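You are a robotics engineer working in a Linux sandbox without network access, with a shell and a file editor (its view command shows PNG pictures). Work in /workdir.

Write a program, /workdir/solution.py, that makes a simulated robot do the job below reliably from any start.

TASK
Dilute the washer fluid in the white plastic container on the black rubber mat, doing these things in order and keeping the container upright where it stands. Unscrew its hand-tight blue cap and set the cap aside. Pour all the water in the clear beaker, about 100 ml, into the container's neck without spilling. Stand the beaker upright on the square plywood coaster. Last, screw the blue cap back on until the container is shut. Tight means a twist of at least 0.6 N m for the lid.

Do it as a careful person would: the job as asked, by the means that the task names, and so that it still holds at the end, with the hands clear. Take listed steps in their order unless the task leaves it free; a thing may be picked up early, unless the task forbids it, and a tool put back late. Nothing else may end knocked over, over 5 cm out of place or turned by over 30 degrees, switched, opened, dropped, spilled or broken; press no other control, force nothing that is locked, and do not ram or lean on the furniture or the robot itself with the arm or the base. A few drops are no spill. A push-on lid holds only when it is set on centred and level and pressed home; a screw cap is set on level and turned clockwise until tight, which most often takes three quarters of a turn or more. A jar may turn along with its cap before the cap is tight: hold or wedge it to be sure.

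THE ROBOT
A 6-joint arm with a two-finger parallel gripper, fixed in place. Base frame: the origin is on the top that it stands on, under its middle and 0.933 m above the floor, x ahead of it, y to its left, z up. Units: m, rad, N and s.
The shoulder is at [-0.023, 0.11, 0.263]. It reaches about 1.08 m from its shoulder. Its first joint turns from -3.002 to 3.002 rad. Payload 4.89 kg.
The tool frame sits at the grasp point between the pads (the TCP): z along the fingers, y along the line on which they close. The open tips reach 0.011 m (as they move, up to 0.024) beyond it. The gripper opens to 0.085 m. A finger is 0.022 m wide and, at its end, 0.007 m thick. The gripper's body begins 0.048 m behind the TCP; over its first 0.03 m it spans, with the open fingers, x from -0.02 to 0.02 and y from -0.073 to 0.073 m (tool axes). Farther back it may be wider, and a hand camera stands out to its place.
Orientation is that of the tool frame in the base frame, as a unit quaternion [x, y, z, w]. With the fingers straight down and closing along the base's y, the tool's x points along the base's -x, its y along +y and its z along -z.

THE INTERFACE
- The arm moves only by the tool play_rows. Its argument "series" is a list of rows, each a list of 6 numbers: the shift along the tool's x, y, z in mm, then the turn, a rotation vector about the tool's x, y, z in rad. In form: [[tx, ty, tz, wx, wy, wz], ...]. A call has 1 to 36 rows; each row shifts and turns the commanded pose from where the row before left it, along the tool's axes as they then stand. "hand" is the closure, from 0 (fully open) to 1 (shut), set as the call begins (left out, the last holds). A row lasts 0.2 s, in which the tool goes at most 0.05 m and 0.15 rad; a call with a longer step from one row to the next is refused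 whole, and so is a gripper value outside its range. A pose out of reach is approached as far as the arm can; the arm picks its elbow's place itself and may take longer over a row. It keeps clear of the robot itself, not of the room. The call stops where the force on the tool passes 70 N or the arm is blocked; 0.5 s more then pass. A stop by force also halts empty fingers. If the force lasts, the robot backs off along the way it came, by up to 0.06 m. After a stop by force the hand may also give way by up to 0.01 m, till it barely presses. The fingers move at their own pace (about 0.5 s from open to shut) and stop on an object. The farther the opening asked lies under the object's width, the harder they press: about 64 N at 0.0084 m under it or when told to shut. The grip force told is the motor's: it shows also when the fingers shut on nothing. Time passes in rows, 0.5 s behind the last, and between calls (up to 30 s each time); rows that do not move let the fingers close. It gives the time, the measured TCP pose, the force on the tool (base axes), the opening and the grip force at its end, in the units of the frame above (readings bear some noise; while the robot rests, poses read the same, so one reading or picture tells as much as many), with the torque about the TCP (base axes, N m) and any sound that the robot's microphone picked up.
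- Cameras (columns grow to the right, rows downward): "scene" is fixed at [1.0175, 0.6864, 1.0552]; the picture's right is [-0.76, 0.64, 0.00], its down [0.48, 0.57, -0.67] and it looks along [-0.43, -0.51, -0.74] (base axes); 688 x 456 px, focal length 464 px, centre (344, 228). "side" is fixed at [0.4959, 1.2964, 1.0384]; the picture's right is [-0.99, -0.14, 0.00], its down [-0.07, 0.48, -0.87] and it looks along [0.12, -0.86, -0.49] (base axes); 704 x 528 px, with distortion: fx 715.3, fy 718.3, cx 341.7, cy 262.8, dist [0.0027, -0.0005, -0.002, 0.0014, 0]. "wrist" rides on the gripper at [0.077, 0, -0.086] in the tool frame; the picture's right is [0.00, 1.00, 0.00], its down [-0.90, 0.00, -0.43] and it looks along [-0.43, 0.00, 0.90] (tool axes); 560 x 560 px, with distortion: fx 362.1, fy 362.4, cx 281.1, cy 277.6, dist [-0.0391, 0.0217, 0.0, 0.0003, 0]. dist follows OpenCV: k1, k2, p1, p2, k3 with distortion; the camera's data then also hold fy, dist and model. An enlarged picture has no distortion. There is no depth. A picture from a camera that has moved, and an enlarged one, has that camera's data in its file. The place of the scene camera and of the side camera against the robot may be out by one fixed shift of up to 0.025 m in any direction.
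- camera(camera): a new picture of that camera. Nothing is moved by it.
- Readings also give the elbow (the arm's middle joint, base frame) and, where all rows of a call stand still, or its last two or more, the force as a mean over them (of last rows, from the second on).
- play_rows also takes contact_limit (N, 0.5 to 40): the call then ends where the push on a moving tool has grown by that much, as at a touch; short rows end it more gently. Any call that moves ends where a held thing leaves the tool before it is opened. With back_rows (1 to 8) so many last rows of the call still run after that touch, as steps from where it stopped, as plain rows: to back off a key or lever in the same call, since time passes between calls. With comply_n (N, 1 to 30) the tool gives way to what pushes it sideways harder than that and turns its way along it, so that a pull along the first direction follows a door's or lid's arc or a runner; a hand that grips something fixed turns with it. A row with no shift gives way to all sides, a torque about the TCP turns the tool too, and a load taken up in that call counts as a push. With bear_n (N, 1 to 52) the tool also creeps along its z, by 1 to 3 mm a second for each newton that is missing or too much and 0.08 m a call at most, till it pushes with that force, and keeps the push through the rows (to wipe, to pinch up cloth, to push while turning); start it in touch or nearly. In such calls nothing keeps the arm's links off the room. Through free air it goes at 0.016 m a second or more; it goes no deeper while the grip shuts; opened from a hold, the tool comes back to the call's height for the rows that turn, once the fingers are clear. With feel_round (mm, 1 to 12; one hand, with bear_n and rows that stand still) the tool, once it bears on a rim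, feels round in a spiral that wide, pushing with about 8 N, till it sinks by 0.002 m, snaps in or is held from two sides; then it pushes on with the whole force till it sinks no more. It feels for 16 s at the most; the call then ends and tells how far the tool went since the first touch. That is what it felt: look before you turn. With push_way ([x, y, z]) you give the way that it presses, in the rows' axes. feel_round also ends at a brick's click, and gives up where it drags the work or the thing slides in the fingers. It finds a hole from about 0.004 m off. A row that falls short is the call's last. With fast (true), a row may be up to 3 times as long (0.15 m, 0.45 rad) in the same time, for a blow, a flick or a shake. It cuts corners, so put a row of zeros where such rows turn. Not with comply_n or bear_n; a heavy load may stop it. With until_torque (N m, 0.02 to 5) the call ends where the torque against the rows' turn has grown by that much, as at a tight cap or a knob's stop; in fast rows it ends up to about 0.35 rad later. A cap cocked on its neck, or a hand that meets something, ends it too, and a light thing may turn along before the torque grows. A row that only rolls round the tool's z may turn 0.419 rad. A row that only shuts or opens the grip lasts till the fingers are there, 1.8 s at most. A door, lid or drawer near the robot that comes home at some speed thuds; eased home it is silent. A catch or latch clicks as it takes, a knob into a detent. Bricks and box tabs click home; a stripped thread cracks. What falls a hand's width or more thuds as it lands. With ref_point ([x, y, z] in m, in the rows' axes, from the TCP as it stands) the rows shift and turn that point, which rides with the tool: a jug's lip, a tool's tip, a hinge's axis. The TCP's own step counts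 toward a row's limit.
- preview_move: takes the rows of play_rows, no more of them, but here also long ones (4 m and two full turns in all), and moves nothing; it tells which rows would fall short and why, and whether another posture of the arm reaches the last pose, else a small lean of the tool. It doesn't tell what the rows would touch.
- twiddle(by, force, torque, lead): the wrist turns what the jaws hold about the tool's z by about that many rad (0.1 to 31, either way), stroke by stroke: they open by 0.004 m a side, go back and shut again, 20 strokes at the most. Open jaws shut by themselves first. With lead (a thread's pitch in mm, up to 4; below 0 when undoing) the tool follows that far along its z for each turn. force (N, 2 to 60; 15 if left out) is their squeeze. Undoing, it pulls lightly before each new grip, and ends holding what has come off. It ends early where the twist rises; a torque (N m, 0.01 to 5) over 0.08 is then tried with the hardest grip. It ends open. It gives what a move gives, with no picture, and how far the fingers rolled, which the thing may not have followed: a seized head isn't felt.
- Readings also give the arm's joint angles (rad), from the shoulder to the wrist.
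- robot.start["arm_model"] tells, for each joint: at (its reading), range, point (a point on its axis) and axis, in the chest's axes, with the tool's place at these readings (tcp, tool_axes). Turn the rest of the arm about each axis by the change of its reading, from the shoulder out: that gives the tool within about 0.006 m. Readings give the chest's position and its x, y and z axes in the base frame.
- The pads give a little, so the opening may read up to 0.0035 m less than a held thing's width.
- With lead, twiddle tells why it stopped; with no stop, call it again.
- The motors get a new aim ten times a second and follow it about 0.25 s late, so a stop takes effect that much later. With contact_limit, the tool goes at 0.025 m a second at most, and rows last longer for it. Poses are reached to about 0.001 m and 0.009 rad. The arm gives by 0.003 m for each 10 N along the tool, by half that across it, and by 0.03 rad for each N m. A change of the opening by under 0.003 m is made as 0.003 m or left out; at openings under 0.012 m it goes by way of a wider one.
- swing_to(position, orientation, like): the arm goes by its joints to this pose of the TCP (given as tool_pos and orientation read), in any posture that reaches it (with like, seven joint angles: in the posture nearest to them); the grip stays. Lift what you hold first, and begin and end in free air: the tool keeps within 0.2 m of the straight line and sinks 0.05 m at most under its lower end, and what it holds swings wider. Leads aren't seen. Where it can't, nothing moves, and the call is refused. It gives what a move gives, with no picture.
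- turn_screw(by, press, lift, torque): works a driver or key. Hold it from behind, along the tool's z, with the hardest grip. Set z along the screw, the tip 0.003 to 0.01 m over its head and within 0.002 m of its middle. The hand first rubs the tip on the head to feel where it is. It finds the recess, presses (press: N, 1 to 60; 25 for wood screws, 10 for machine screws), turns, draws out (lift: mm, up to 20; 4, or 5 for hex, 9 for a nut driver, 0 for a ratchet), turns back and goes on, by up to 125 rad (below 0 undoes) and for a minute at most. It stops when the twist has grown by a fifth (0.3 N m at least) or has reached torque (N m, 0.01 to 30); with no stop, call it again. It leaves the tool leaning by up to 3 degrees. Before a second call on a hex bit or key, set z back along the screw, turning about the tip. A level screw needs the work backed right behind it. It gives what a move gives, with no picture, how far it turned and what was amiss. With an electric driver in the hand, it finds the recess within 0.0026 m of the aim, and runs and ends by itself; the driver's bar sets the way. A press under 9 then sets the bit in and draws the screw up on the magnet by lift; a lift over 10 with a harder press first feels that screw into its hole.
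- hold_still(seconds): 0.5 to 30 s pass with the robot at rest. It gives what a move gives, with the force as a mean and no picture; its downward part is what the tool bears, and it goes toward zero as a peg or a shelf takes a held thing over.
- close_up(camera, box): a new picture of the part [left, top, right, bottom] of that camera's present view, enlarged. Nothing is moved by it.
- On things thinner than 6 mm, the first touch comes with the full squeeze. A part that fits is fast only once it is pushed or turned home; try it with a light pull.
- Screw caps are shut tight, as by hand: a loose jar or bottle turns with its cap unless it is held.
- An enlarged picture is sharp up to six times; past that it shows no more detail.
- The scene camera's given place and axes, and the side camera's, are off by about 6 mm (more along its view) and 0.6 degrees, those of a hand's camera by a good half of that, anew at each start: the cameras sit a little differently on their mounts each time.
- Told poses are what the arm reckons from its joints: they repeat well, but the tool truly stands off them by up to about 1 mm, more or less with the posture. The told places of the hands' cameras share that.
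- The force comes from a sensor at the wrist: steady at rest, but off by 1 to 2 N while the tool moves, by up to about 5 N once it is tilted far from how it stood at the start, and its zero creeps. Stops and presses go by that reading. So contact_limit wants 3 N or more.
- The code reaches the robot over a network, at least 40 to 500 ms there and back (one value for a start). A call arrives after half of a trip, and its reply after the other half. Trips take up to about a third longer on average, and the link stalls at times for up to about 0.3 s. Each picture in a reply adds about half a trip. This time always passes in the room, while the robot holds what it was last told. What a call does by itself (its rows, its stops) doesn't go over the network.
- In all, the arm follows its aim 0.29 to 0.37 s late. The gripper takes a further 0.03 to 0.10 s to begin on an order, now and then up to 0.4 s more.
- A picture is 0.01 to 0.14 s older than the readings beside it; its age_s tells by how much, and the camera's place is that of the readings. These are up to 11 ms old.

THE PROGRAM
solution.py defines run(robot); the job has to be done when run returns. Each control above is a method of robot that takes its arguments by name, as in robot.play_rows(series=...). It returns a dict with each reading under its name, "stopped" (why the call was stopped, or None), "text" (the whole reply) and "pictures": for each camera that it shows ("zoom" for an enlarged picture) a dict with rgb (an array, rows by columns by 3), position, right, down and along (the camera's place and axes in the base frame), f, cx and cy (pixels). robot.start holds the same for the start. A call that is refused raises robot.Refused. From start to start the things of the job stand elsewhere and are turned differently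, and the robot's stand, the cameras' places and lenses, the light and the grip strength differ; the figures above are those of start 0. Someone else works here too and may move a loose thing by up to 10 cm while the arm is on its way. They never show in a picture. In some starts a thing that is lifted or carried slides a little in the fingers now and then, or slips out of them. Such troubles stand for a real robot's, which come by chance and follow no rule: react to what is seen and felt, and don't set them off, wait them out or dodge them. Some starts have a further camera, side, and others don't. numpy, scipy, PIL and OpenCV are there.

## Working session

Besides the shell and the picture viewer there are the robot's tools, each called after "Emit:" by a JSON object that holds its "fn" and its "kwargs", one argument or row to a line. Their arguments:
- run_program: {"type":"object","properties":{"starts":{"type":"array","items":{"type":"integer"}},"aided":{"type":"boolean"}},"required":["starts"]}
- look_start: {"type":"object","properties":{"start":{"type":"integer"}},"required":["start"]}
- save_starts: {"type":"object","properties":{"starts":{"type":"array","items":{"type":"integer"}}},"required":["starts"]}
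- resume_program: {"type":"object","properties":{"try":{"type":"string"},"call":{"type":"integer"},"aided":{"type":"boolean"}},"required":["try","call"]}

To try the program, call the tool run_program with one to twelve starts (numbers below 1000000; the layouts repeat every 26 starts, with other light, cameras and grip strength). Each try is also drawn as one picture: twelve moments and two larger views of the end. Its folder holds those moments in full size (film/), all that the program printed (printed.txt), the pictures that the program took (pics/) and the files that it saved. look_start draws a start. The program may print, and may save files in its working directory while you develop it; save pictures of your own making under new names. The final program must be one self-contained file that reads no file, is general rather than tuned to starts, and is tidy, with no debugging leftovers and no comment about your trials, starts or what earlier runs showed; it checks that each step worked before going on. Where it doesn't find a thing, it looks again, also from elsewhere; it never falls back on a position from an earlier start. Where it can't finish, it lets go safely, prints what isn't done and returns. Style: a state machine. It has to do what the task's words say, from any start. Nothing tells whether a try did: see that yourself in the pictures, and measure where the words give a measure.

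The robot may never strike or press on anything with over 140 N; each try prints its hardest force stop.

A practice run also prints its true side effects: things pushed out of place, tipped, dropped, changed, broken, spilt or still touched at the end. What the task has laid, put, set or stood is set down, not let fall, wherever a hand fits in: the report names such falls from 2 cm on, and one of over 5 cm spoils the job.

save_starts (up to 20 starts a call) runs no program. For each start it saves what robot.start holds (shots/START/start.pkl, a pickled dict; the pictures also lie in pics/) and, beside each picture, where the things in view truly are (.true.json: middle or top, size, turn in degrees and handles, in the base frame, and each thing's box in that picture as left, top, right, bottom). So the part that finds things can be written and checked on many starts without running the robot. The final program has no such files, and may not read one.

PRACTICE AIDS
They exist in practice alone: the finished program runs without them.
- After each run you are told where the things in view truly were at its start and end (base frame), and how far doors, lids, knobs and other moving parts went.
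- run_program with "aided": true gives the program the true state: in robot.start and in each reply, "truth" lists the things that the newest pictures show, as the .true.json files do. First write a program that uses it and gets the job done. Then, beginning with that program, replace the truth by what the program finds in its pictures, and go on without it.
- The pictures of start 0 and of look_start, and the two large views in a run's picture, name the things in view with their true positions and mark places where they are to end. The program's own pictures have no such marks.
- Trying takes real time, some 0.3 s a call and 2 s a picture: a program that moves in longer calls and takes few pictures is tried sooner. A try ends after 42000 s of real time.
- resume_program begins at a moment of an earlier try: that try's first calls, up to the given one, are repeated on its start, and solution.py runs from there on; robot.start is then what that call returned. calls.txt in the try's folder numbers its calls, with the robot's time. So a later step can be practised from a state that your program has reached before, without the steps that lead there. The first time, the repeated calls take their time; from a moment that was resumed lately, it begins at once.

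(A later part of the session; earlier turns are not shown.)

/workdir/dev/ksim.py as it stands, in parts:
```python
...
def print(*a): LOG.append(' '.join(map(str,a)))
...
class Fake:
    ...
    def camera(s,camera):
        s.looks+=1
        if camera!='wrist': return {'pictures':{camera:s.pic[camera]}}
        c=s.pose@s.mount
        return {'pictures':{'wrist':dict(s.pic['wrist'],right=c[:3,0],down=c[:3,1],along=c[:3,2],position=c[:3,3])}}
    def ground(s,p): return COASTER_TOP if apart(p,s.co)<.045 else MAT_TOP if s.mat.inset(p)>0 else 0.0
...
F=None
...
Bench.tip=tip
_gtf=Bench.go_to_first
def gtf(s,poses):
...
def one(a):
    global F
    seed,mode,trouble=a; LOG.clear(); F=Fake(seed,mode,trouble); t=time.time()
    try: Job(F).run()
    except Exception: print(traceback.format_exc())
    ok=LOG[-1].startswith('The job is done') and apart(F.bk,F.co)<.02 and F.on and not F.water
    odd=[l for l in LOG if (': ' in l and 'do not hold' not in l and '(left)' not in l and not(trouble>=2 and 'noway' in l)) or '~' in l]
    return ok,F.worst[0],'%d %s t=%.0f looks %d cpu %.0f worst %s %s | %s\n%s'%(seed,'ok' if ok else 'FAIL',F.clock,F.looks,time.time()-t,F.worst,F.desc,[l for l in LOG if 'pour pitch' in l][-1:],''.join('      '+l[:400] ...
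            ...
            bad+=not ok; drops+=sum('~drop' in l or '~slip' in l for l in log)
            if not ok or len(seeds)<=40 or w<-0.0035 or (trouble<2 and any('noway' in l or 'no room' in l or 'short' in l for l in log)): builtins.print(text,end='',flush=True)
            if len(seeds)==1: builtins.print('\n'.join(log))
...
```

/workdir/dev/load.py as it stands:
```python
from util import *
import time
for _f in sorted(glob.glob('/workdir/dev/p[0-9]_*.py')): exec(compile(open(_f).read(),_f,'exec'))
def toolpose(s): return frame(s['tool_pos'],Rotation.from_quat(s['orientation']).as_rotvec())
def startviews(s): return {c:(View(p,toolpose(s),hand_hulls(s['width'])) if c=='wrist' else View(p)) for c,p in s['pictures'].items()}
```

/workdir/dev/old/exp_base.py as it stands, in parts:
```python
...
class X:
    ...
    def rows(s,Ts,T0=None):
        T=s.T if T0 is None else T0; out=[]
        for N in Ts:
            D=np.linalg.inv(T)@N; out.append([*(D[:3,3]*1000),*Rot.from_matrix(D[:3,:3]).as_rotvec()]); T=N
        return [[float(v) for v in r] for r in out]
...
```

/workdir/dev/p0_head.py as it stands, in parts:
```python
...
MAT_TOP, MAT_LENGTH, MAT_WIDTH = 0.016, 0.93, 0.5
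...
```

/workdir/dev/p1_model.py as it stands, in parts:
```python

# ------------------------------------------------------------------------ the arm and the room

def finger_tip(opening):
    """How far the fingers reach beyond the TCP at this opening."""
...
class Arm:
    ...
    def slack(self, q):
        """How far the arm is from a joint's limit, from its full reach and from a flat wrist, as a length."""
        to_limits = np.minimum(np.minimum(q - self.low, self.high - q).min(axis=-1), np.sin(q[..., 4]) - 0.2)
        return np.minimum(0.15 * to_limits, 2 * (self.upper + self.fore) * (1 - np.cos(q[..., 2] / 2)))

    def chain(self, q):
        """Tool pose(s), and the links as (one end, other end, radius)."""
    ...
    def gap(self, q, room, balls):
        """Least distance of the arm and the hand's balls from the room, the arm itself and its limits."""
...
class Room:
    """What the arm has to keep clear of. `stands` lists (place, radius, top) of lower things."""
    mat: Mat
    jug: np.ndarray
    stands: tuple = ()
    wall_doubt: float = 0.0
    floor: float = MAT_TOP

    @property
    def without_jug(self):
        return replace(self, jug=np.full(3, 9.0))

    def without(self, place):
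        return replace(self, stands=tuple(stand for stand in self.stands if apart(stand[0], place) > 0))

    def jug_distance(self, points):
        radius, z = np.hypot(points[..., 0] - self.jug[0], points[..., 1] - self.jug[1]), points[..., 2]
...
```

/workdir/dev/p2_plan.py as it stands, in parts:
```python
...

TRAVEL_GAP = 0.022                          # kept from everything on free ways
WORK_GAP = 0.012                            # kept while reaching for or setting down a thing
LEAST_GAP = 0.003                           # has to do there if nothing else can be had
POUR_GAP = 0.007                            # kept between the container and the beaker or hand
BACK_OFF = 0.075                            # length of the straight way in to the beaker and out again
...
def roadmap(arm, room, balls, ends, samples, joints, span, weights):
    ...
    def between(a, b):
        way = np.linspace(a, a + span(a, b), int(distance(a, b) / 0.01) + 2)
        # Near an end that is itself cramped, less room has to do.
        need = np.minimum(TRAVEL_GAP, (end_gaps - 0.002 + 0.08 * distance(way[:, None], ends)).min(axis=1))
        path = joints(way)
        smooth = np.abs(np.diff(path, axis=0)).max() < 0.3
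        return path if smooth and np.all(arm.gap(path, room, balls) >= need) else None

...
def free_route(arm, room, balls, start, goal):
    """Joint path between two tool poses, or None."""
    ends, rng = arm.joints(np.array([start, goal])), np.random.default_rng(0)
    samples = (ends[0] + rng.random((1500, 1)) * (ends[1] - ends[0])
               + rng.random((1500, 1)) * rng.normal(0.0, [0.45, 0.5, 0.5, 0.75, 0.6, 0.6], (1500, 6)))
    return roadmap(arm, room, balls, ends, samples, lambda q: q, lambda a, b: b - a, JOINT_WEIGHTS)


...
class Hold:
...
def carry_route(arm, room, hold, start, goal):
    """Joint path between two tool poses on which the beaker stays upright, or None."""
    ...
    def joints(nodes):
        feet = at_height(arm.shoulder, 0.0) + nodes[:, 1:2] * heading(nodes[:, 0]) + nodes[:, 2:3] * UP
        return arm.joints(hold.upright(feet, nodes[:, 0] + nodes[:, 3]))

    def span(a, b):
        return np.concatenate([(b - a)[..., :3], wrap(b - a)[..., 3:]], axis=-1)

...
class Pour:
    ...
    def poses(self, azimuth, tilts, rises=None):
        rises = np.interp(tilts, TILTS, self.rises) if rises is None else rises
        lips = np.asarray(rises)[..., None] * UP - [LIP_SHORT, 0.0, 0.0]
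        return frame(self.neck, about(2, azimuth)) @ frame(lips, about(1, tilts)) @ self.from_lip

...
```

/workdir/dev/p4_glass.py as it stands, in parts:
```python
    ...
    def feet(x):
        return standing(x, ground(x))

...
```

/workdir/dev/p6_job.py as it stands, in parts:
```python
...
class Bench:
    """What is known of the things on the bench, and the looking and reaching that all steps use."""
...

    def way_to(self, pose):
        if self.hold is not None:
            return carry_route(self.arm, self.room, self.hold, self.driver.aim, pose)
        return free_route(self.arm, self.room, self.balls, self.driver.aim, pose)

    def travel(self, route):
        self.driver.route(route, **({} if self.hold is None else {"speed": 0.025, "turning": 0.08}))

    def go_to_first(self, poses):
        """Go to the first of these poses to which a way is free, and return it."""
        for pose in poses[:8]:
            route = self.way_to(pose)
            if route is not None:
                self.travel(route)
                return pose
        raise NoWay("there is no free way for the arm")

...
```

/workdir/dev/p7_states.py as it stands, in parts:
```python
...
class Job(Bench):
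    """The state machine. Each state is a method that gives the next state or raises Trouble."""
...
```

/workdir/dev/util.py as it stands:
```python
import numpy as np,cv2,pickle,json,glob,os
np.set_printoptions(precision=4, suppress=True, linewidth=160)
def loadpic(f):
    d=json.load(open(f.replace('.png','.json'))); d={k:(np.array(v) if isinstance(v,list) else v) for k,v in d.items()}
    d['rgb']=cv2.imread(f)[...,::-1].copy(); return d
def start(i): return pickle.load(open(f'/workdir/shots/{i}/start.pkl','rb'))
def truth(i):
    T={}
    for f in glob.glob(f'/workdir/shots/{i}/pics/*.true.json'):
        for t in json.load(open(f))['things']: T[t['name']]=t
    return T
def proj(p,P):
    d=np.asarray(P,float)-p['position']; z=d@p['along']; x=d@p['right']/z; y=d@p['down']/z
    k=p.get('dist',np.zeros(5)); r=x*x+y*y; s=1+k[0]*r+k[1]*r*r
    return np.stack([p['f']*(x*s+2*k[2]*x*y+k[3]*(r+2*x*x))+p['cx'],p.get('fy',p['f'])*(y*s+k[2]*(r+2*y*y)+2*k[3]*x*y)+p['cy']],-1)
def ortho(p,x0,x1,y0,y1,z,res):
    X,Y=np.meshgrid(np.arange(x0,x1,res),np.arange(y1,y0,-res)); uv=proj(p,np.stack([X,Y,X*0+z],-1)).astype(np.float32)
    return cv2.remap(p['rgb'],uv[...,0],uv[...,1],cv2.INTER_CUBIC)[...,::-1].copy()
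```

Emit:
{"fn": "run_program", "kwargs": {
  "starts": [146,300,301,302,303,304,305,306,307,308,309,310]
}}

```text
start 146: the program ran to its end; ended at 500 s after 214 calls; force stops 0; side effects: none; picture: runs/030_start146/film.png
truly, at the start (base frame, m): washer fluid container middle [0.614, -0.237, 0.158], turned -57.0 degrees; water beaker middle [0.913, 0.099, 0.064], turned 171.0 degrees; blank coaster middle [0.882, -0.082, 0.02], turned -19.0 degrees; lid middle [0.614, -0.237, 0.292], turned -57.0 degrees
truly, at the end (base frame, m): washer fluid container middle [0.615, -0.237, 0.158], turned -57.0 degrees; water beaker middle [0.884, -0.086, 0.072], turned 89.0 degrees; blank coaster middle [0.883, -0.082, 0.02], turned -19.0 degrees; lid middle [0.615, -0.237, 0.292], turned -168.0 degrees
SET_CAP_ON: the arm did not arrive (stopped in row 8: the held thing left the tool; the commanded pose is now the measured one)
SET_CAP_ASIDE: the arm did not arrive (stopped in row 14: the held thing left the tool; the commanded pose is now the measured one)
The job is done; the cap is shut with 1.03 N m.

start 300: the program ran to its end; ended at 408 s after 176 calls; force stops 0; side effects: none; picture: runs/030_start300/film.png
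truly, at the start (base frame, m): washer fluid container middle [0.215, -0.62, 0.158], turned -157.0 degrees; water beaker middle [0.811, -0.62, 0.064], turned 56.0 degrees; blank coaster middle [0.64, -0.67, 0.02], turned 59.0 degrees
truly, at the end (base frame, m): washer fluid container middle [0.215, -0.619, 0.158], turned -157.0 degrees; water beaker middle [0.638, -0.672, 0.072], turned 81.0 degrees; blank coaster middle [0.64, -0.67, 0.02], turned 59.0 degrees; lid middle [0.215, -0.619, 0.292], turned -71.0 degrees
truly, parts that move: tool chest wide drawer slides from 0 (shut) to 330 (open) mm: 0 at the start, 0 to 0 on the way, 0 at the end
The job is done; the cap is shut with 1.02 N m.

start 301: the program ran to its end; ended at 456 s after 176 calls; force stops 0; side effects: none; picture: runs/030_start301/film.png
truly, at the start (base frame, m): washer fluid container middle [0.354, -0.531, 0.158], turned 42.0 degrees; water beaker middle [0.545, -0.491, 0.064], turned -157.0 degrees; blank coaster middle [0.548, -0.79, 0.02], turned -115.0 degrees
truly, at the end (base frame, m): washer fluid container middle [0.354, -0.531, 0.158], turned 42.0 degrees; water beaker middle [0.549, -0.791, 0.072], turned 59.0 degrees; blank coaster middle [0.548, -0.79, 0.02], turned -115.0 degrees; lid middle [0.354, -0.531, 0.292], turned -173.0 degrees
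The job is done; the cap is shut with 1.00 N m.

start 302: the program ran to its end; ended at 410 s after 178 calls; force stops 0; side effects: none; picture: runs/030_start302/film.png
truly, at the start (base frame, m): washer fluid container middle [0.614, -0.237, 0.158], turned -57.0 degrees; water beaker middle [0.913, 0.099, 0.064], turned 171.0 degrees; blank coaster middle [0.882, -0.082, 0.02], turned -19.0 degrees
truly, at the end (base frame, m): washer fluid container middle [0.614, -0.237, 0.158], turned -57.0 degrees; water beaker middle [0.882, -0.084, 0.072], turned 99.0 degrees; blank coaster middle [0.882, -0.082, 0.02], turned -19.0 degrees; lid middle [0.614, -0.237, 0.292], turned -3.0 degrees
The job is done; the cap is shut with 1.09 N m.

start 303: the program ran to its end; ended at 428 s after 176 calls; force stops 0; side effects: none; picture: runs/030_start303/film.png
truly, at the start (base frame, m): washer fluid container middle [0.646, -0.214, 0.158], turned 25.0 degrees; water beaker middle [0.89, 0.272, 0.064], turned 52.0 degrees; blank coaster middle [0.98, -0.027, 0.02], turned -81.0 degrees
truly, at the end (base frame, m): washer fluid container middle [0.646, -0.214, 0.158], turned 25.0 degrees; water beaker middle [0.981, -0.033, 0.072], turned 54.0 degrees; blank coaster middle [0.98, -0.027, 0.02], turned -81.0 degrees; lid middle [0.646, -0.214, 0.292], turned 92.0 degrees
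The job is done; the cap is shut with 1.00 N m.

start 304: the program ran to its end; ended at 405 s after 174 calls; force stops 0; side effects: none; picture: runs/030_start304/film.png
truly, at the start (base frame, m): washer fluid container middle [0.326, -0.502, 0.158], turned 154.0 degrees; water beaker middle [0.638, -0.683, 0.064], turned 86.0 degrees; blank coaster middle [0.808, -0.659, 0.02], turned 65.0 degrees; lid middle [0.326, -0.502, 0.292], turned 154.0 degrees
truly, at the end (base frame, m): washer fluid container middle [0.326, -0.502, 0.158], turned 153.0 degrees; water beaker middle [0.809, -0.662, 0.072], turned 116.0 degrees; blank coaster middle [0.808, -0.659, 0.02], turned 65.0 degrees; lid middle [0.326, -0.502, 0.292], turned -36.0 degrees
The job is done; the cap is shut with 0.96 N m.

start 305: the program ran to its end; ended at 428 s after 193 calls; force stops 0; side effects: none; picture: runs/030_start305/film.png
truly, at the start (base frame, m): washer fluid container middle [0.873, 0.029, 0.158], turned -86.0 degrees; water beaker middle [0.71, 0.164, 0.064], turned -28.0 degrees; blank coaster middle [0.513, -0.02, 0.02], turned -31.0 degrees
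truly, at the end (base frame, m): washer fluid container middle [0.872, 0.028, 0.158], turned -86.0 degrees; water beaker middle [0.515, -0.02, 0.072], turned -142.0 degrees; blank coaster middle [0.513, -0.02, 0.02], turned -31.0 degrees; lid middle [0.872, 0.028, 0.292], turned 130.0 degrees; rubber work mat middle [0.83, 0.125, 0.008], turned -90.0 degrees
The job is done; the cap is shut with 1.04 N m.

start 306: the program ran to its end; ended at 427 s after 177 calls; force stops 0; side effects: none; picture: runs/030_start306/film.png
truly, at the start (base frame, m): washer fluid container middle [0.754, -0.134, 0.158], turned -43.0 degrees; water beaker middle [1.044, 0.193, 0.064], turned 117.0 degrees; blank coaster middle [0.93, 0.095, 0.02], turned -13.0 degrees
truly, at the end (base frame, m): washer fluid container middle [0.754, -0.134, 0.158], turned -43.0 degrees; water beaker middle [0.932, 0.093, 0.072], turned 109.0 degrees; blank coaster middle [0.93, 0.096, 0.02], turned -13.0 degrees; lid middle [0.754, -0.134, 0.292], turned 78.0 degrees; rubber work mat middle [0.774, -0.039, 0.008], turned 135.0 degrees
The job is done; the cap is shut with 0.96 N m.

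start 307: the program ran to its end; ended at 403 s after 175 calls; force stops 0; side effects: none; picture: runs/030_start307/film.png
truly, at the start (base frame, m): washer fluid container middle [0.53, 0.018, 0.158], turned -135.0 degrees; water beaker middle [0.811, 0.358, 0.064], turned 99.0 degrees; blank coaster middle [1.006, 0.109, 0.02], turned 113.0 degrees; lid middle [0.53, 0.018, 0.292], turned -135.0 degrees
truly, at the end (base frame, m): washer fluid container middle [0.53, 0.017, 0.158], turned -135.0 degrees; water beaker middle [1.009, 0.113, 0.072], turned -145.0 degrees; blank coaster middle [1.005, 0.109, 0.02], turned 113.0 degrees; lid middle [0.53, 0.017, 0.292], turned -158.0 degrees
truly, parts that move: tool chest wide drawer slides from 0 (shut) to 330 (open) mm: 0 at the start, 0 to 0 on the way, 0 at the end
The job is done; the cap is shut with 0.98 N m.

start 308: the program ran to its end; ended at 458 s after 194 calls; force stops 0; side effects: none; picture: runs/030_start308/film.png
truly, at the start (base frame, m): washer fluid container middle [0.243, -0.714, 0.158], turned -107.0 degrees; water beaker middle [0.48, -0.555, 0.064], turned -111.0 degrees; blank coaster middle [0.582, -0.686, 0.02], turned -103.0 degrees; lid middle [0.243, -0.714, 0.292], turned -107.0 degrees
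truly, at the end (base frame, m): washer fluid container middle [0.243, -0.714, 0.158], turned -107.0 degrees; water beaker middle [0.581, -0.69, 0.072], turned 54.0 degrees; blank coaster middle [0.582, -0.686, 0.02], turned -103.0 degrees; lid middle [0.243, -0.714, 0.292], turned -11.0 degrees
truly, parts that move: tool chest wide drawer slides from 0 (shut) to 330 (open) mm: 0 at the start, 0 to 0 on the way, 0 at the end
SET_CAP_ON: the arm did not arrive (stopped in row 8: the held thing left the tool; the commanded pose is now the measured one)
The job is done; the cap is shut with 0.97 N m.

start 309: the program ran to its end; ended at 382 s after 176 calls; force stops 0; side effects: none; picture: runs/030_start309/film.png
truly, at the start (base frame, m): washer fluid container middle [0.613, -0.238, 0.158], turned -103.0 degrees; water beaker middle [0.7, 0.139, 0.064], turned -179.0 degrees; blank coaster middle [1.056, 0.144, 0.02], turned -20.0 degrees
truly, at the end (base frame, m): washer fluid container middle [0.613, -0.238, 0.158], turned -103.0 degrees; water beaker middle [1.058, 0.145, 0.072], turned -176.0 degrees; blank coaster middle [1.056, 0.144, 0.02], turned -20.0 degrees; lid middle [0.613, -0.238, 0.292], turned -75.0 degrees
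The job is done; the cap is shut with 1.00 N m.

start 310: the program ran to its end; ended at 442 s after 179 calls; force stops 0; side effects: none; picture: runs/030_start310/film.png
truly, at the start (base frame, m): washer fluid container middle [0.72, -0.064, 0.158], turned -120.0 degrees; water beaker middle [0.962, 0.243, 0.064], turned 131.0 degrees; blank coaster middle [1.012, 0.357, 0.02], turned -44.0 degrees; lid middle [0.72, -0.064, 0.292], turned -120.0 degrees
truly, at the end (base frame, m): washer fluid container middle [0.72, -0.064, 0.158], turned -120.0 degrees; water beaker middle [1.015, 0.357, 0.072], turned -171.0 degrees; blank coaster middle [1.012, 0.357, 0.02], turned -44.0 degrees; lid middle [0.72, -0.064, 0.292], turned -22.0 degrees; rubber work mat middle [0.845, 0.032, 0.008], turned 135.0 degrees
The job is done; the cap is shut with 0.97 N m.
```

View /workdir/runs/030_start146/film.png

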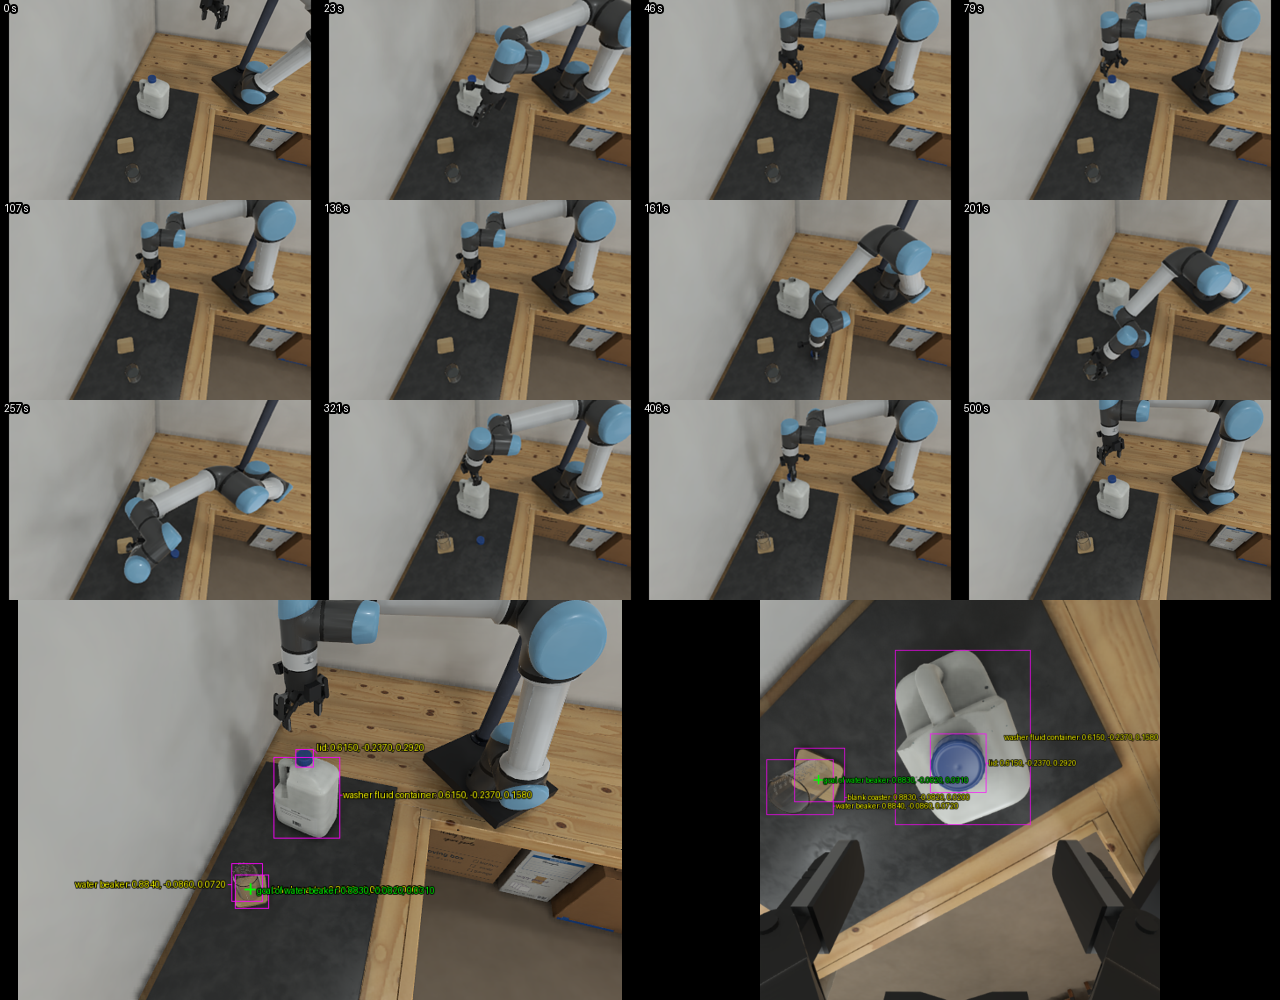

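```bash
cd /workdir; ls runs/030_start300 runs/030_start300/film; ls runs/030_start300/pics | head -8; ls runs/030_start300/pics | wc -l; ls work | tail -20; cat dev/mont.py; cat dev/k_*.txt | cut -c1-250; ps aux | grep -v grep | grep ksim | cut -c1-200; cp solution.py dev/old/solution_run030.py
```

```text
runs/030_start300:
calls.txt
film
film.png
pics
printed.txt
solution.py

runs/030_start300/film:
00_0s.png
01_25s.png
02_41s.png
03_74s.png
04_95s.png
05_121s.png
06_144s.png
07_190s.png
08_224s.png
09_285s.png
10_341s.png
11_408s.png
000_scene.json
000_scene.png
000_side.json
000_side.png
000_wrist.json
000_wrist.png
004_wrist.json
004_wrist.png
66
a.png
b.png
beakers.png
lean.png
m.png
m026_drops.png
m026_end.png
m026_water.png
m027_end.png
m027_water.png
m028.png
m146.png
m45_drop.png
m59.png
m_scene0.png
m_scene1.png
m_side0.png
m_side1.png
m_wrist0.png
m_wrist1.png
import sys,cv2,numpy as np,os
out,cols,w=sys.argv[1],int(sys.argv[2]),int(sys.argv[3]); ims=[]
for f in sys.argv[4:]:
    im=cv2.imread(f); im=cv2.resize(im,(w,int(w*im.shape[0]/im.shape[1])),interpolation=cv2.INTER_AREA if w<im.shape[1] else cv2.INTER_CUBIC)
    p=f.split('/'); cv2.putText(im,(p[-3][-8:]+' ' if len(p)>2 else '')+p[-1][:-4],(4,14),0,0.45,(0,255,255),1); ims.append(im)
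h=max(i.shape[0] for i in ims); ims=[np.pad(i,((0,h-i.shape[0]),(0,0),(0,0))) for i in ims]
while len(ims)%cols: ims.append(ims[0]*0)
cv2.imwrite(out,np.vstack([np.hstack(ims[r:r+cols]) for r in range(0,len(ims),cols)]))
```

```bash
kill -INT 8411; sleep 3; cat /tmp/bash_jobs.1000/a1900c68c82a/stderr | tail -50; cat /workdir/dev/k_bk.txt | tail -50 | cut -c1-250
```

```text
    ~~~~~~~~^^
    self._target(*self._args, **self._kwargs)
    ~~~~~~~~~~~~^^^^^^^^^^^^^^^^^^^^^^^^^^^^^
    result = (True, func(*args, **kwds))
                    ~~~~^^^^^^^^^^^^^^^
  File "/workdir/dev/ksim.py", line 156, in one
    try: Job(F).run()
         ~~~~~~~~~~^^
  File "/workdir/dev/p7_states.py", line 48, in run
    state = getattr(self, state.name.lower())()
  File "/workdir/dev/ksim.py", line 138, in wrapped
    F.state=n; print(n); return f(s)
                                ~^^^
  File "/workdir/dev/p7_states.py", line 318, in park_beaker
    self.put_beaker(self.carry_over(spot), MAT_TOP)
                    ~~~~~~~~~~~~~~~^^^^^^
  File "/workdir/dev/p6_job.py", line 261, in carry_over
    return self.go_to_first(self.hold.upright(foot + LIFT * UP, yaws)) @ self.hold.beaker
           ~~~~~~~~~~~~~~~~^^^^^^^^^^^^^^^^^^^^^^^^^^^^^^^^^^^^^^^^^^^
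  File "/workdir/dev/ksim.py", line 148, in gtf
    try: return _gtf(s,poses)
                ~~~~^^^^^^^^^
  File "/workdir/dev/p6_job.py", line 193, in go_to_first
    route = self.way_to(pose)
  File "/workdir/dev/p6_job.py", line 184, in way_to
    return carry_route(self.arm, self.room, self.hold, self.driver.aim, pose)
  File "/workdir/dev/p2_plan.py", line 119, in carry_route
    return roadmap(arm, room, hold.balls, ends, samples, joints, span, [0.8, 1.0, 1.0, 0.25])
  File "/workdir/dev/p2_plan.py", line 43, in roadmap
    nodes = np.vstack([ends] + [some[arm.gap(joints(some), room, balls) > TRAVEL_GAP + 0.01][:count]
                                     ~~~~~~~^^^^^^^^^^^^^^^^^^^^^^^^^^^
  File "/workdir/dev/p1_model.py", line 133, in gap
    spacing = segment_distance(np.hstack(points[first:]), a[..., None, :], b[..., None, :])
  File "/workdir/dev/p0_head.py", line 119, in segment_distance
    share = np.clip(dot(points - a, span) / dot(span, span), 0.0, 1.0)
                    ~~~^^^^^^^^^^^^^^^^^^
  File "/workdir/dev/p0_head.py", line 42, in dot
    return np.sum(a * b, axis=-1)
           ~~~~~~^^^^^^^^^^^^^^^^
    return _wrapreduction(
        a, np.add, 'sum', axis, dtype, out,
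        keepdims=keepdims, initial=initial, where=where
    )
    return ufunc.reduce(obj, axis, dtype, out, **passkwargs)
           ~~~~~~~~~~~~^^^^^^^^^^^^^^^^^^^^^^^^^^^^^^^^^^^^^
KeyboardInterrupt
```

```bash
cd /workdir; cat runs/030_start300/calls.txt | cut -c1-140 | grep -n -E "camera|hand=" | sed -n 1,70p; ls runs/030_start300/pics | grep png | tr '\n' ' '; history | tail -1; ls work/*.py dev/x*.py 2>/dev/null
```

```text
3:3 6.1 s camera
6:6 10.3 s camera
9:9 15.2 s camera
12:12 19.8 s camera
15:15 26.5 s camera
18:18 31.6 s camera
21:21 35.8 s camera
24:24 41.9 s camera
27:27 47.9 s camera
30:30 62.9 s camera
33:33 68.5 s camera
36:36 75.0 s camera
71:71 158.4 s camera
74:74 163.2 s camera
77:77 169.4 s camera
80:80 179.7 s camera
85:85 190.8 s camera
88:88 200.3 s camera
90:90 201.9 s camera
95:95 212.5 s camera
104:104 248.8 s camera
106:106 251.0 s camera
109:109 257.7 s camera
111:111 259.8 s camera
120:120 280.4 s camera
123:123 286.7 s camera
126:126 290.5 s camera
133:133 305.2 s camera
136:136 309.8 s camera
147:147 337.6 s camera
000_scene.png 000_side.png 000_wrist.png 004_wrist.png 007_wrist.png 011_wrist.png 015_wrist.png 019_wrist.png 023_wrist.png 027_wrist.png 031_wrist.png 035_wrist.png 039_wrist.png 043_wrist.png 047_wrist.png 093_wrist.png 097_wrist.png 100_wrist.png 104_wrist.png 110_wrist.png 114_wrist.png 116_wrist.png 122_wrist.png 133_wrist.png 135_wrist.png 139_wrist.png 141_wrist.png 151_wrist.png 155_wrist.png 158_wrist.png 166_wrist.png 169_wrist.png 181_wrist.png dev/x1.py
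dev/x2.py
dev/x3.py
dev/x4.py
dev/x5.py
dev/x6.py
dev/x7.py
dev/x8.py
dev/x9.py
```

```bash
cd /workdir; cat > dev/verify.py <<'E'
import sys,json,glob,cv2,numpy as np,os
# verify.py RUN "start:bx,by:ex,ey" ...
run=sys.argv[1]; rows=[]
def crop(d,p,first):
    best=[]
    for j in sorted(glob.glob(d+'/pics/*_wrist.json')):
        c=json.load(open(j)); R=np.array([c['right'],c['down'],c['along']]); l=R@(p-np.array(c['position']))
        if 0.2<l[2]<0.34 and np.hypot(l[0],l[1])/l[2]<0.55 and c['along'][2]<-0.6: best.append((j,l,c))
    if not best: return np.zeros((210,210,3),np.uint8)
    j,l,c=best[0] if first else best[-1]
    im=cv2.imread(j[:-4]+'png'); u,v=c['cx']+c['f']*l[0]/l[2],c['cy']+c['f']*l[1]/l[2]; h=int(0.075*c['f']/l[2])
    im=np.pad(im,((200,200),(200,200),(0,0)))[int(v)+200-h:int(v)+200+h,int(u)+200-h:int(u)+200+h]
    im=cv2.resize(im,(210,210),interpolation=cv2.INTER_CUBIC); im=(255*(im/255.)**0.75).astype(np.uint8)
    cv2.putText(im,os.path.basename(j)[:3],(170,14),0,0.45,(0,255,255),1); return im
for a in sys.argv[2:]:
    s,b,e=a.split(':'); d=f'/workdir/runs/{run}_start{s}'
    b=np.array([*map(float,b.split(',')),0.05]); e=np.array([*map(float,e.split(',')),0.058])
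    end=cv2.resize(cv2.imread(d+'/film.png')[600:1000,760:1160],(210,210),interpolation=cv2.INTER_AREA)
    r=np.hstack([crop(d,b,True),crop(d,e,False),end]); cv2.putText(r,s,(4,16),0,0.6,(0,255,255),2); rows.append(r)
while len(rows)%2: rows.append(rows[0]*0)
cv2.imwrite(f'/workdir/work/m{run}.png',np.vstack([np.hstack(rows[k:k+2]) for k in range(0,len(rows),2)]))
E
python dev/verify.py 030 146:0.913,0.099:0.884,-0.086 300:0.811,-0.62:0.638,-0.672 301:0.545,-0.491:0.549,-0.791 302:0.913,0.099:0.882,-0.084 303:0.89,0.272:0.981,-0.033 304:0.638,-0.683:0.809,-0.662 305:0.71,0.164:0.515,-0.02 306:1.044,0.193:0.932,0.093 307:0.811,0.358:1.009,0.113 308:0.48,-0.555:0.581,-0.69 309:0.7,0.139:1.058,0.145 310:0.962,0.243:1.015,0.357
```

```text
(no output)
```

View /workdir/work/m030.png

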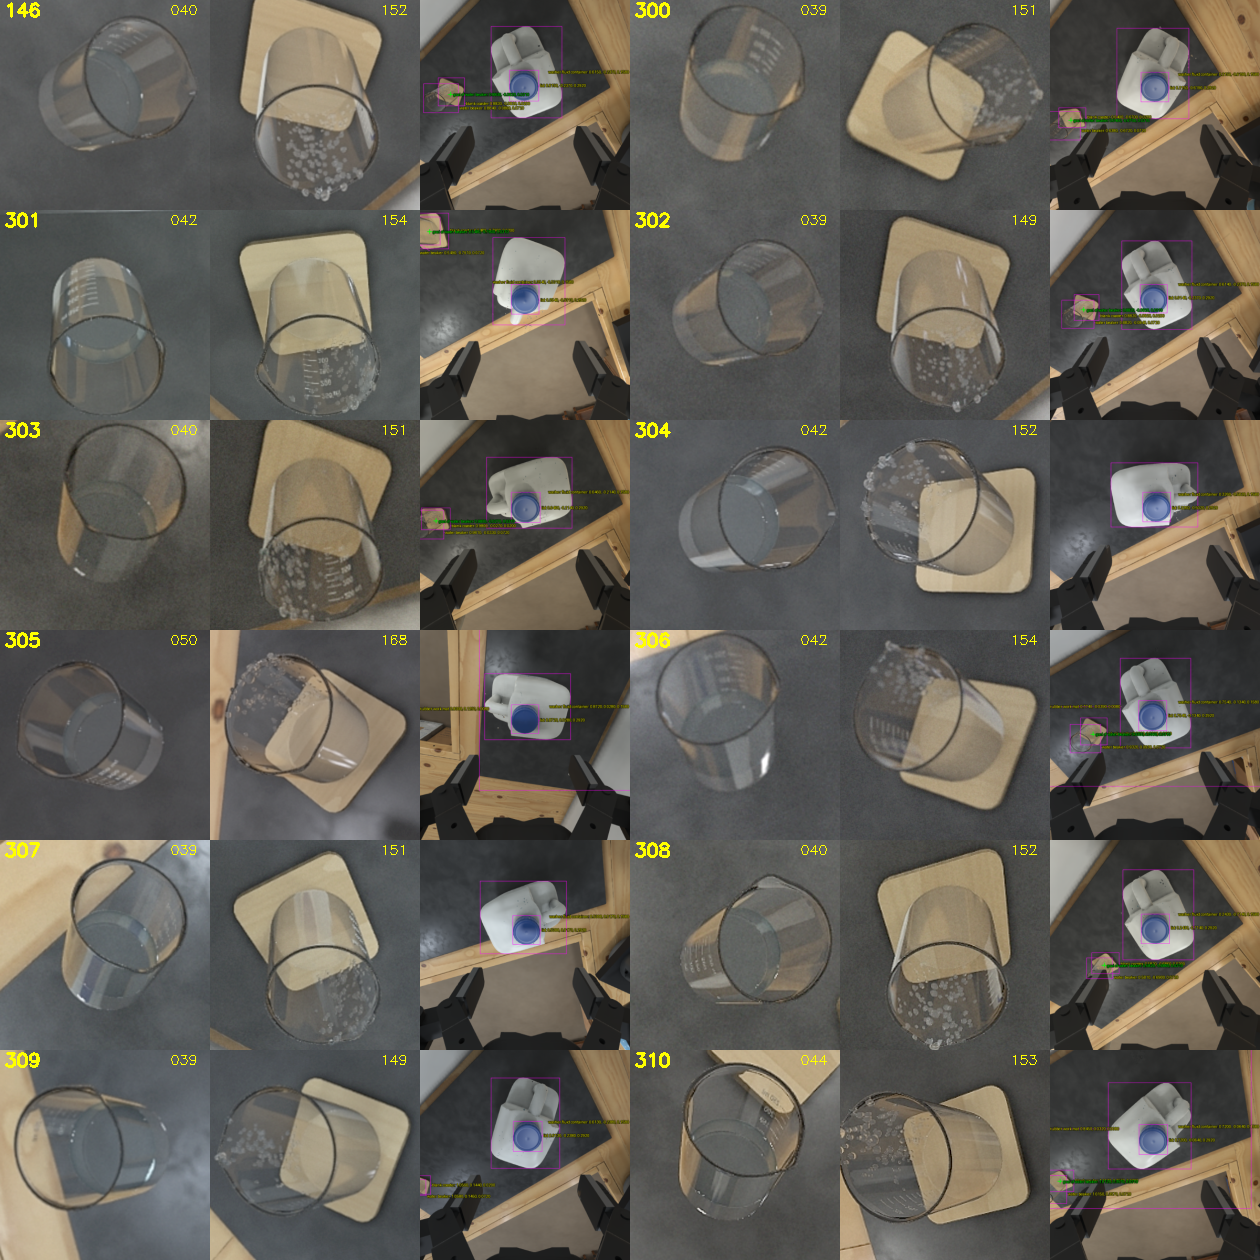

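```bash
cd /workdir/dev; sleep 560; cat k_bk.txt | cut -c1-330
```

```text
(no output)
```

```bash
cd /workdir/dev; for i in $(seq 56); do grep -q "^failed" k_bk.txt && break; sleep 10; done; cat k_bk.txt | cut -c1-330
```

```text
265 FAIL t=296 looks 26 cpu 100 worst (0.0033, 'SET_CAP_ASIDE') jug [ 0.818 -0.02 ] bk [ 0.543 -0.002] co [0.601 0.244] spout 80 | ['   pour pitch 43 spout 1 side 1 fall 0.011']
         ~drop bk [ 0.5762 -0.0008  0.016 ] to jug 0.24 co 0.25 inset 0.16
      STAND_BEAKER: there is no free way for the arm
      TIMEOUT: PARK_BEAKER
failed 1 of 160 drops 277
```

```bash
cd /workdir/dev; diff <(cat p[0-9]_*.py | grep -v "global DBG") ../solution.py && echo same; LIMIT=45 python ksim.py 0 3 "[265]" | cut -c1-300 | head -50
```

```text
same
265 FAIL t=296 looks 26 cpu 45 worst (0.0033, 'SET_CAP_ASIDE') jug [ 0.818 -0.02 ] bk [ 0.543 -0.002] co [0.601 0.244] spout 80 | ['   pour pitch 43 spout 1 side 1 fall 0.011']
         ~drop bk [ 0.5762 -0.0008  0.016 ] to jug 0.24 co 0.25 inset 0.16
      STAND_BEAKER: there is no free way for the arm
      TIMEOUT: PARK_BEAKER
SURVEY
CALIBRATE
FIND_THINGS
UNSCREW
SET_CAP_ASIDE
TAKE_BEAKER
POUR
   ~drop bk [ 0.5762 -0.0008  0.016 ] to jug 0.24 co 0.25 inset 0.16
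POUR: the arm did not arrive (left)
RECOVER
FIND_CAP
TAKE_BEAKER
POUR
   pour pitch 43 spout 1 side 1 fall 0.011
STAND_BEAKER
   noway look 49 start gap [0.022] goal [0.0575 0.0477 0.0378 0.0758] d: bk 0.75 co 0.59 cap 0.46 cap [0.5058 0.1307] to jug 0.35 bk 0.32 across bk -0.04 co 0.18 cap 0.06 39.0
STAND_BEAKER: there is no free way for the arm
RECOVER
PARK_BEAKER
   noway carry_over 28 start gap [0.0249] goal [0.049  0.049  0.0375 0.0379] d: bk 0.75 co 0.59 cap 0.46 cap [0.5058 0.1307] to jug 0.35 bk 0.32 across bk -0.04 co 0.18 cap 0.06 39.0
   noway carry_over 18 start gap [0.0249] goal [0.04   0.0406 0.049  0.0343] d: bk 0.75 co 0.59 cap 0.46 cap [0.5058 0.1307] to jug 0.35 bk 0.32 across bk -0.04 co 0.18 cap 0.06 39.0
TIMEOUT: PARK_BEAKER
failed 1 of 1 drops 1
```

```bash
cd /workdir/dev; cat > y1.py <<'E'
import ksim
from ksim import *
import builtins
P=builtins.print
np.set_printoptions(precision=3,suppress=True,linewidth=200)
class Stop(BaseException): pass
ksim.F=Fake(265,0,3)
J=Job(ksim.F)
_tr=Bench.travel
routes=[]
def tr(s,r): routes.append(r); _tr(s,r)
Bench.travel=tr
def sb(s): raise Stop
Job.stand_beaker=sb
try: J.run()
except Stop: pass
r=routes[-1]; P(len(r)); arm=J.arm
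g=arm.gap(r,J.room,J.hold.balls); feet=arm.chain(r)[0]@J.hold.beaker
for k in range(0,len(r),max(1,len(r)//30)): P(k,r[k],'%.3f'%g[k],'slack %.3f'%arm.slack(r[k]),feet[k,:3,3],np.degrees(np.arctan2(feet[k,1,0],feet[k,0,0])).round())
P('now',J.driver.joints,(J.driver.aim@J.hold.beaker)[:3,3],arm.low,arm.high)
t=time.time(); back=carry_route(arm,J.room,J.hold,J.driver.aim,arm.chain(r[:1])[0][0]); P(back is not None,time.time()-t)
E
python y1.py
```

```text
60
0 [-0.456  0.248  1.61   2.111  0.778 -1.223] 0.056 slack 0.075 [0.751 0.001 0.355] 50.0
2 [-0.447  0.237  1.648  2.221  0.804 -1.106] 0.054 slack 0.078 [0.754 0.002 0.354] 46.0
4 [-0.435  0.229  1.681  2.323  0.836 -0.992] 0.052 slack 0.081 [0.756 0.002 0.353] 41.0
6 [-0.421  0.223  1.709  2.417  0.876 -0.883] 0.051 slack 0.085 [0.758 0.003 0.352] 37.0
8 [-0.405  0.219  1.733  2.501  0.922 -0.779] 0.049 slack 0.090 [0.761 0.004 0.351] 32.0
10 [-0.387  0.216  1.752  2.575  0.974 -0.681] 0.048 slack 0.094 [0.763 0.004 0.35 ] 28.0
12 [-0.367  0.216  1.768  2.64   1.032 -0.587] 0.047 slack 0.099 [0.765 0.005 0.348] 23.0
14 [-0.345  0.217  1.779  2.695  1.095 -0.499] 0.045 slack 0.103 [0.767 0.005 0.347] 19.0
16 [-0.322  0.219  1.787  2.742  1.161 -0.414] 0.044 slack 0.108 [0.769 0.006 0.346] 14.0
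18 [-0.297  0.223  1.791  2.779  1.231 -0.334] 0.043 slack 0.111 [0.771 0.006 0.345] 10.0
20 [-0.27   0.229  1.791  2.809  1.304 -0.256] 0.042 slack 0.115 [0.773 0.007 0.344] 6.0
22 [-0.243  0.237  1.787  2.83   1.379 -0.181] 0.041 slack 0.117 [0.775 0.008 0.343] 1.0
24 [-0.215  0.247  1.78   2.844  1.455 -0.108] 0.039 slack 0.119 [0.777 0.008 0.342] -3.0
26 [-0.188  0.258  1.77   2.85   1.532 -0.036] 0.038 slack 0.120 [0.779 0.009 0.341] -8.0
28 [-0.16   0.271  1.755  2.849  1.609  0.036] 0.037 slack 0.120 [0.781 0.009 0.34 ] -12.0
30 [-0.133  0.286  1.738  2.841  1.686  0.107] 0.036 slack 0.119 [0.783 0.01  0.338] -17.0
32 [-0.107  0.302  1.717  2.825  1.761  0.18 ] 0.035 slack 0.117 [0.785 0.011 0.337] -21.0
34 [-0.082  0.32   1.692  2.802  1.835  0.253] 0.034 slack 0.115 [0.787 0.011 0.336] -26.0
36 [-0.058  0.339  1.665  2.771  1.906  0.329] 0.033 slack 0.112 [0.789 0.012 0.335] -30.0
38 [-0.036  0.359  1.634  2.732  1.974  0.407] 0.032 slack 0.108 [0.791 0.013 0.334] -34.0
40 [-0.015  0.379  1.601  2.685  2.039  0.488] 0.030 slack 0.104 [0.793 0.013 0.333] -39.0
42 [0.003 0.401 1.564 2.629 2.1   0.572] 0.029 slack 0.100 [0.795 0.014 0.332] -43.0
44 [0.02  0.423 1.524 2.564 2.156 0.661] 0.028 slack 0.095 [0.796 0.015 0.331] -48.0
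46 [0.035 0.445 1.481 2.49  2.207 0.755] 0.027 slack 0.091 [0.798 0.016 0.33 ] -52.0
48 [0.047 0.469 1.435 2.407 2.253 0.853] 0.026 slack 0.086 [0.8   0.017 0.329] -57.0
50 [0.058 0.493 1.385 2.314 2.293 0.957] 0.025 slack 0.083 [0.802 0.017 0.327] -61.0
52 [0.067 0.519 1.33  2.212 2.327 1.065] 0.024 slack 0.079 [0.804 0.018 0.326] -65.0
54 [0.075 0.546 1.27  2.102 2.354 1.177] 0.023 slack 0.076 [0.805 0.019 0.325] -70.0
56 [0.08  0.576 1.204 1.984 2.374 1.292] 0.022 slack 0.074 [0.807 0.02  0.324] -74.0
58 [0.084 0.61  1.132 1.86  2.387 1.409] 0.020 slack 0.073 [0.809 0.021 0.323] -79.0
now [0.114 0.641 1.101 1.795 2.466 1.503] [0.81  0.026 0.322] [-2.947 -0.7    0.1   -1.132 -2.947 -3.034] [2.947 1.935 2.7   4.745 2.947 3.034]
False 1.2562048435211182
```

```bash
cd /workdir/dev; cat >> y1.py <<'E'
import load
_rm=load.roadmap
def rm(arm,room,balls,ends,samples,joints,span,weights):
    P('ends',ends,joints(ends),arm.gap(joints(ends),room,balls))
    way=np.linspace(ends[0],ends[0]+span(*ends),40); q=joints(way); P(arm.gap(q,room,balls)); P(arm.slack(q))
    up=ends[0]+np.linspace(0,0.1,11)[:,None]*[0,0,1,0]; P('up',arm.gap(joints(up),room,balls))
    around = np.random.default_rng(0).normal(0.0, 0.08, (2, 300, len(weights))) / weights + ends[:, None]
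    for some in (samples,*around):
        ok=some[arm.gap(joints(some), room, balls) > TRAVEL_GAP + 0.01]; P(len(ok))
    return _rm(arm,room,balls,ends,samples,joints,span,weights)
load.roadmap=rm
carry_route(arm,J.room,J.hold,J.driver.aim,arm.chain(r[:1])[0][0])
P(J.driver.aim@J.hold.beaker)
E
python y1.py | tail -22
```

```text
50 [0.058 0.493 1.385 2.314 2.293 0.957] 0.025 slack 0.083 [0.802 0.017 0.327] -61.0
52 [0.067 0.519 1.33  2.212 2.327 1.065] 0.024 slack 0.079 [0.804 0.018 0.326] -65.0
54 [0.075 0.546 1.27  2.102 2.354 1.177] 0.023 slack 0.076 [0.805 0.019 0.325] -70.0
56 [0.08  0.576 1.204 1.984 2.374 1.292] 0.022 slack 0.074 [0.807 0.02  0.324] -74.0
58 [0.084 0.61  1.132 1.86  2.387 1.409] 0.020 slack 0.073 [0.809 0.021 0.323] -79.0
now [0.114 0.641 1.101 1.795 2.466 1.503] [0.81  0.026 0.322] [-2.947 -0.7    0.1   -1.132 -2.947 -3.034] [2.947 1.935 2.7   4.745 2.947 3.034]
False 1.6071150302886963
ends [[ 0.034  0.75   0.322 -1.449]
 [ 0.002  0.691  0.355  0.871]] [[ 0.114  0.641  1.101  1.795  2.466  1.503]
 [-0.484  0.242  1.656  2.157  0.703 -1.236]] [0.022 0.057]
[0.022 0.023 0.022 0.021 0.021 0.023 0.025 0.028 0.029 0.03  0.03  0.031 0.032 0.033 0.034 0.035 0.036 0.036 0.037 0.038 0.039 0.04  0.041 0.041 0.042 0.043 0.044 0.045 0.046 0.047 0.047 0.048 0.049
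 0.05  0.052 0.053 0.053 0.054 0.056 0.057]
[0.064 0.064 0.066 0.067 0.07  0.072 0.075 0.079 0.082 0.086 0.09  0.094 0.098 0.102 0.106 0.109 0.112 0.115 0.117 0.118 0.12  0.12  0.12  0.119 0.118 0.116 0.113 0.11  0.107 0.103 0.099 0.095 0.091
 0.086 0.082 0.078 0.075 0.072 0.069 0.067]
up [0.022 0.025 0.025 0.025 0.025 0.025 0.025 0.025 0.025 0.025 0.025]
609
11
227
[[ 0.156  0.988  0.     0.81 ]
 [-0.988  0.156 -0.     0.026]
 [-0.    -0.     1.     0.322]
 [ 0.     0.     0.     1.   ]]
```

```bash
cd /workdir/dev; mkdir -p old/v4; cp p[0-9]_*.py old/v4/; cat sub.py; python - <<'E'
def sub(f,a,b):
    s=open(f).read(); assert s.count(a)==1,(f,a,s.count(a)); open(f,'w').write(s.replace(a,b))
gaps='''TRAVEL_GAP = 0.022                          # kept from everything on free ways
WORK_GAP = 0.012                            # kept while reaching for or setting down a thing
LEAST_GAP = 0.003                           # has to do there if nothing else can be had
'''
sub('p2_plan.py',gaps,'')
sub('p1_model.py','''the arm and the room

''','''the arm and the room

'''+gaps+'\n\n')
sub('p1_model.py','''    floor: float = MAT_TOP
''','''    floor: float = MAT_TOP
    clearance: float = TRAVEL_GAP
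''')
sub('p2_plan.py','need = np.minimum(TRAVEL_GAP, (end_gaps','need = np.minimum(room.clearance, (end_gaps')
sub('p2_plan.py','room, balls) > TRAVEL_GAP + 0.01][:count]','room, balls) > room.clearance + 0.01][:count]')
sub('p6_job.py','''    def way_to(self, pose):
        if self.hold is not None:
            return carry_route(self.arm, self.room, self.hold, self.driver.aim, pose)
        return free_route(self.arm, self.room, self.balls, self.driver.aim, pose)

    def travel(self, route):
        self.driver.route(route, **({} if self.hold is None else {"speed": 0.025, "turning": 0.08}))

    def go_to_first(self, poses):
        """Go to the first of these poses to which a way is free, and return it."""
        for pose in poses[:8]:
            route = self.way_to(pose)
            if route is not None:
                self.travel(route)
                return pose
''','''    def way_to(self, pose, clearance):
        room = replace(self.room, clearance=clearance)
        if self.hold is not None:
            return carry_route(self.arm, room, self.hold, self.driver.aim, pose)
        return free_route(self.arm, room, self.balls, self.driver.aim, pose)

    def travel(self, route, pace=1.0):
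        speed, turning = (0.035, 0.1) if self.hold is None else (0.025, 0.08)
        self.driver.route(route, speed=pace * speed, turning=pace * turning)

    def go_to_first(self, poses):
        """Go to the first of these poses to which a way is free, and return it.

        A narrow way is the last choice, and is taken slowly.
        """
        for clearance, pose in itertools.product((TRAVEL_GAP, WORK_GAP), poses[:8]):
            route = self.way_to(pose, clearance)
            if route is not None:
                self.travel(route, clearance / TRAVEL_GAP)
                return pose
''')
sub('ksim.py','''_gtf=Bench.go_to_first''','''_travel=Bench.travel
def travel(s,route,pace=1.0):
    if pace<1: print('   narrow way in',F.state,'least gap %.3f'%s.arm.gap(route,s.room,s.balls).min())
    _travel(s,route,pace)
Bench.travel=travel
_gtf=Bench.go_to_first''')
sub('ksim.py',"or '~' in l]","or '~' in l or 'narrow' in l]")
sub('ksim.py',"or w<-0.0035 or","or w<-0.0035 or any('narrow' in l for l in log) or")
E
grep -n "way_to\|\.travel(" p*.py dbg.py; python ksim.py 0 3 "[265]" | cut -c1-250 | head -8
nohup sh -c 'python ksim.py 0 0 "range(40)" > k_base.txt 2>&1; LIMIT=200 python ksim.py 1 0 "range(200)" > k_pert.txt 2>&1; python ksim.py 0 2 "range(120)" > k_drop.txt 2>&1; python ksim.py 0 1 "range(120)" > k_move.txt 2>&1' >/dev/null 2>&1 &
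```

```text
def sub(f,old,new):
    s=open(f).read(); assert s.count(old)==1,(f,old,s.count(old)); open(f,'w').write(s.replace(old,new))
def between(f,a,b,new):
    s=open(f).read(); i=s.index(a); j=s.index(b,i) if b else len(s); open(f,'w').write(s[:i]+new+s[j:])
p6_job.py:182:    def way_to(self, pose, clearance):
p6_job.py:198:            route = self.way_to(pose, clearance)
p6_job.py:200:                self.travel(route, clearance / TRAVEL_GAP)
p7_states.py:189:        self.travel(route)
265 ok t=465 looks 36 cpu 21 worst (0.0033, 'SET_CAP_ASIDE') jug [ 0.818 -0.02 ] bk [ 0.543 -0.002] co [0.601 0.244] spout 80 | ['   pour pitch 43 spout 1 side 1 fall 0.011']
         ~drop bk [ 0.5762 -0.0008  0.016 ] to jug 0.24 co 0.25 inset 0.16
         narrow way in STAND_BEAKER least gap 0.021
SURVEY
CALIBRATE
FIND_THINGS
UNSCREW
SET_CAP_ASIDE
```

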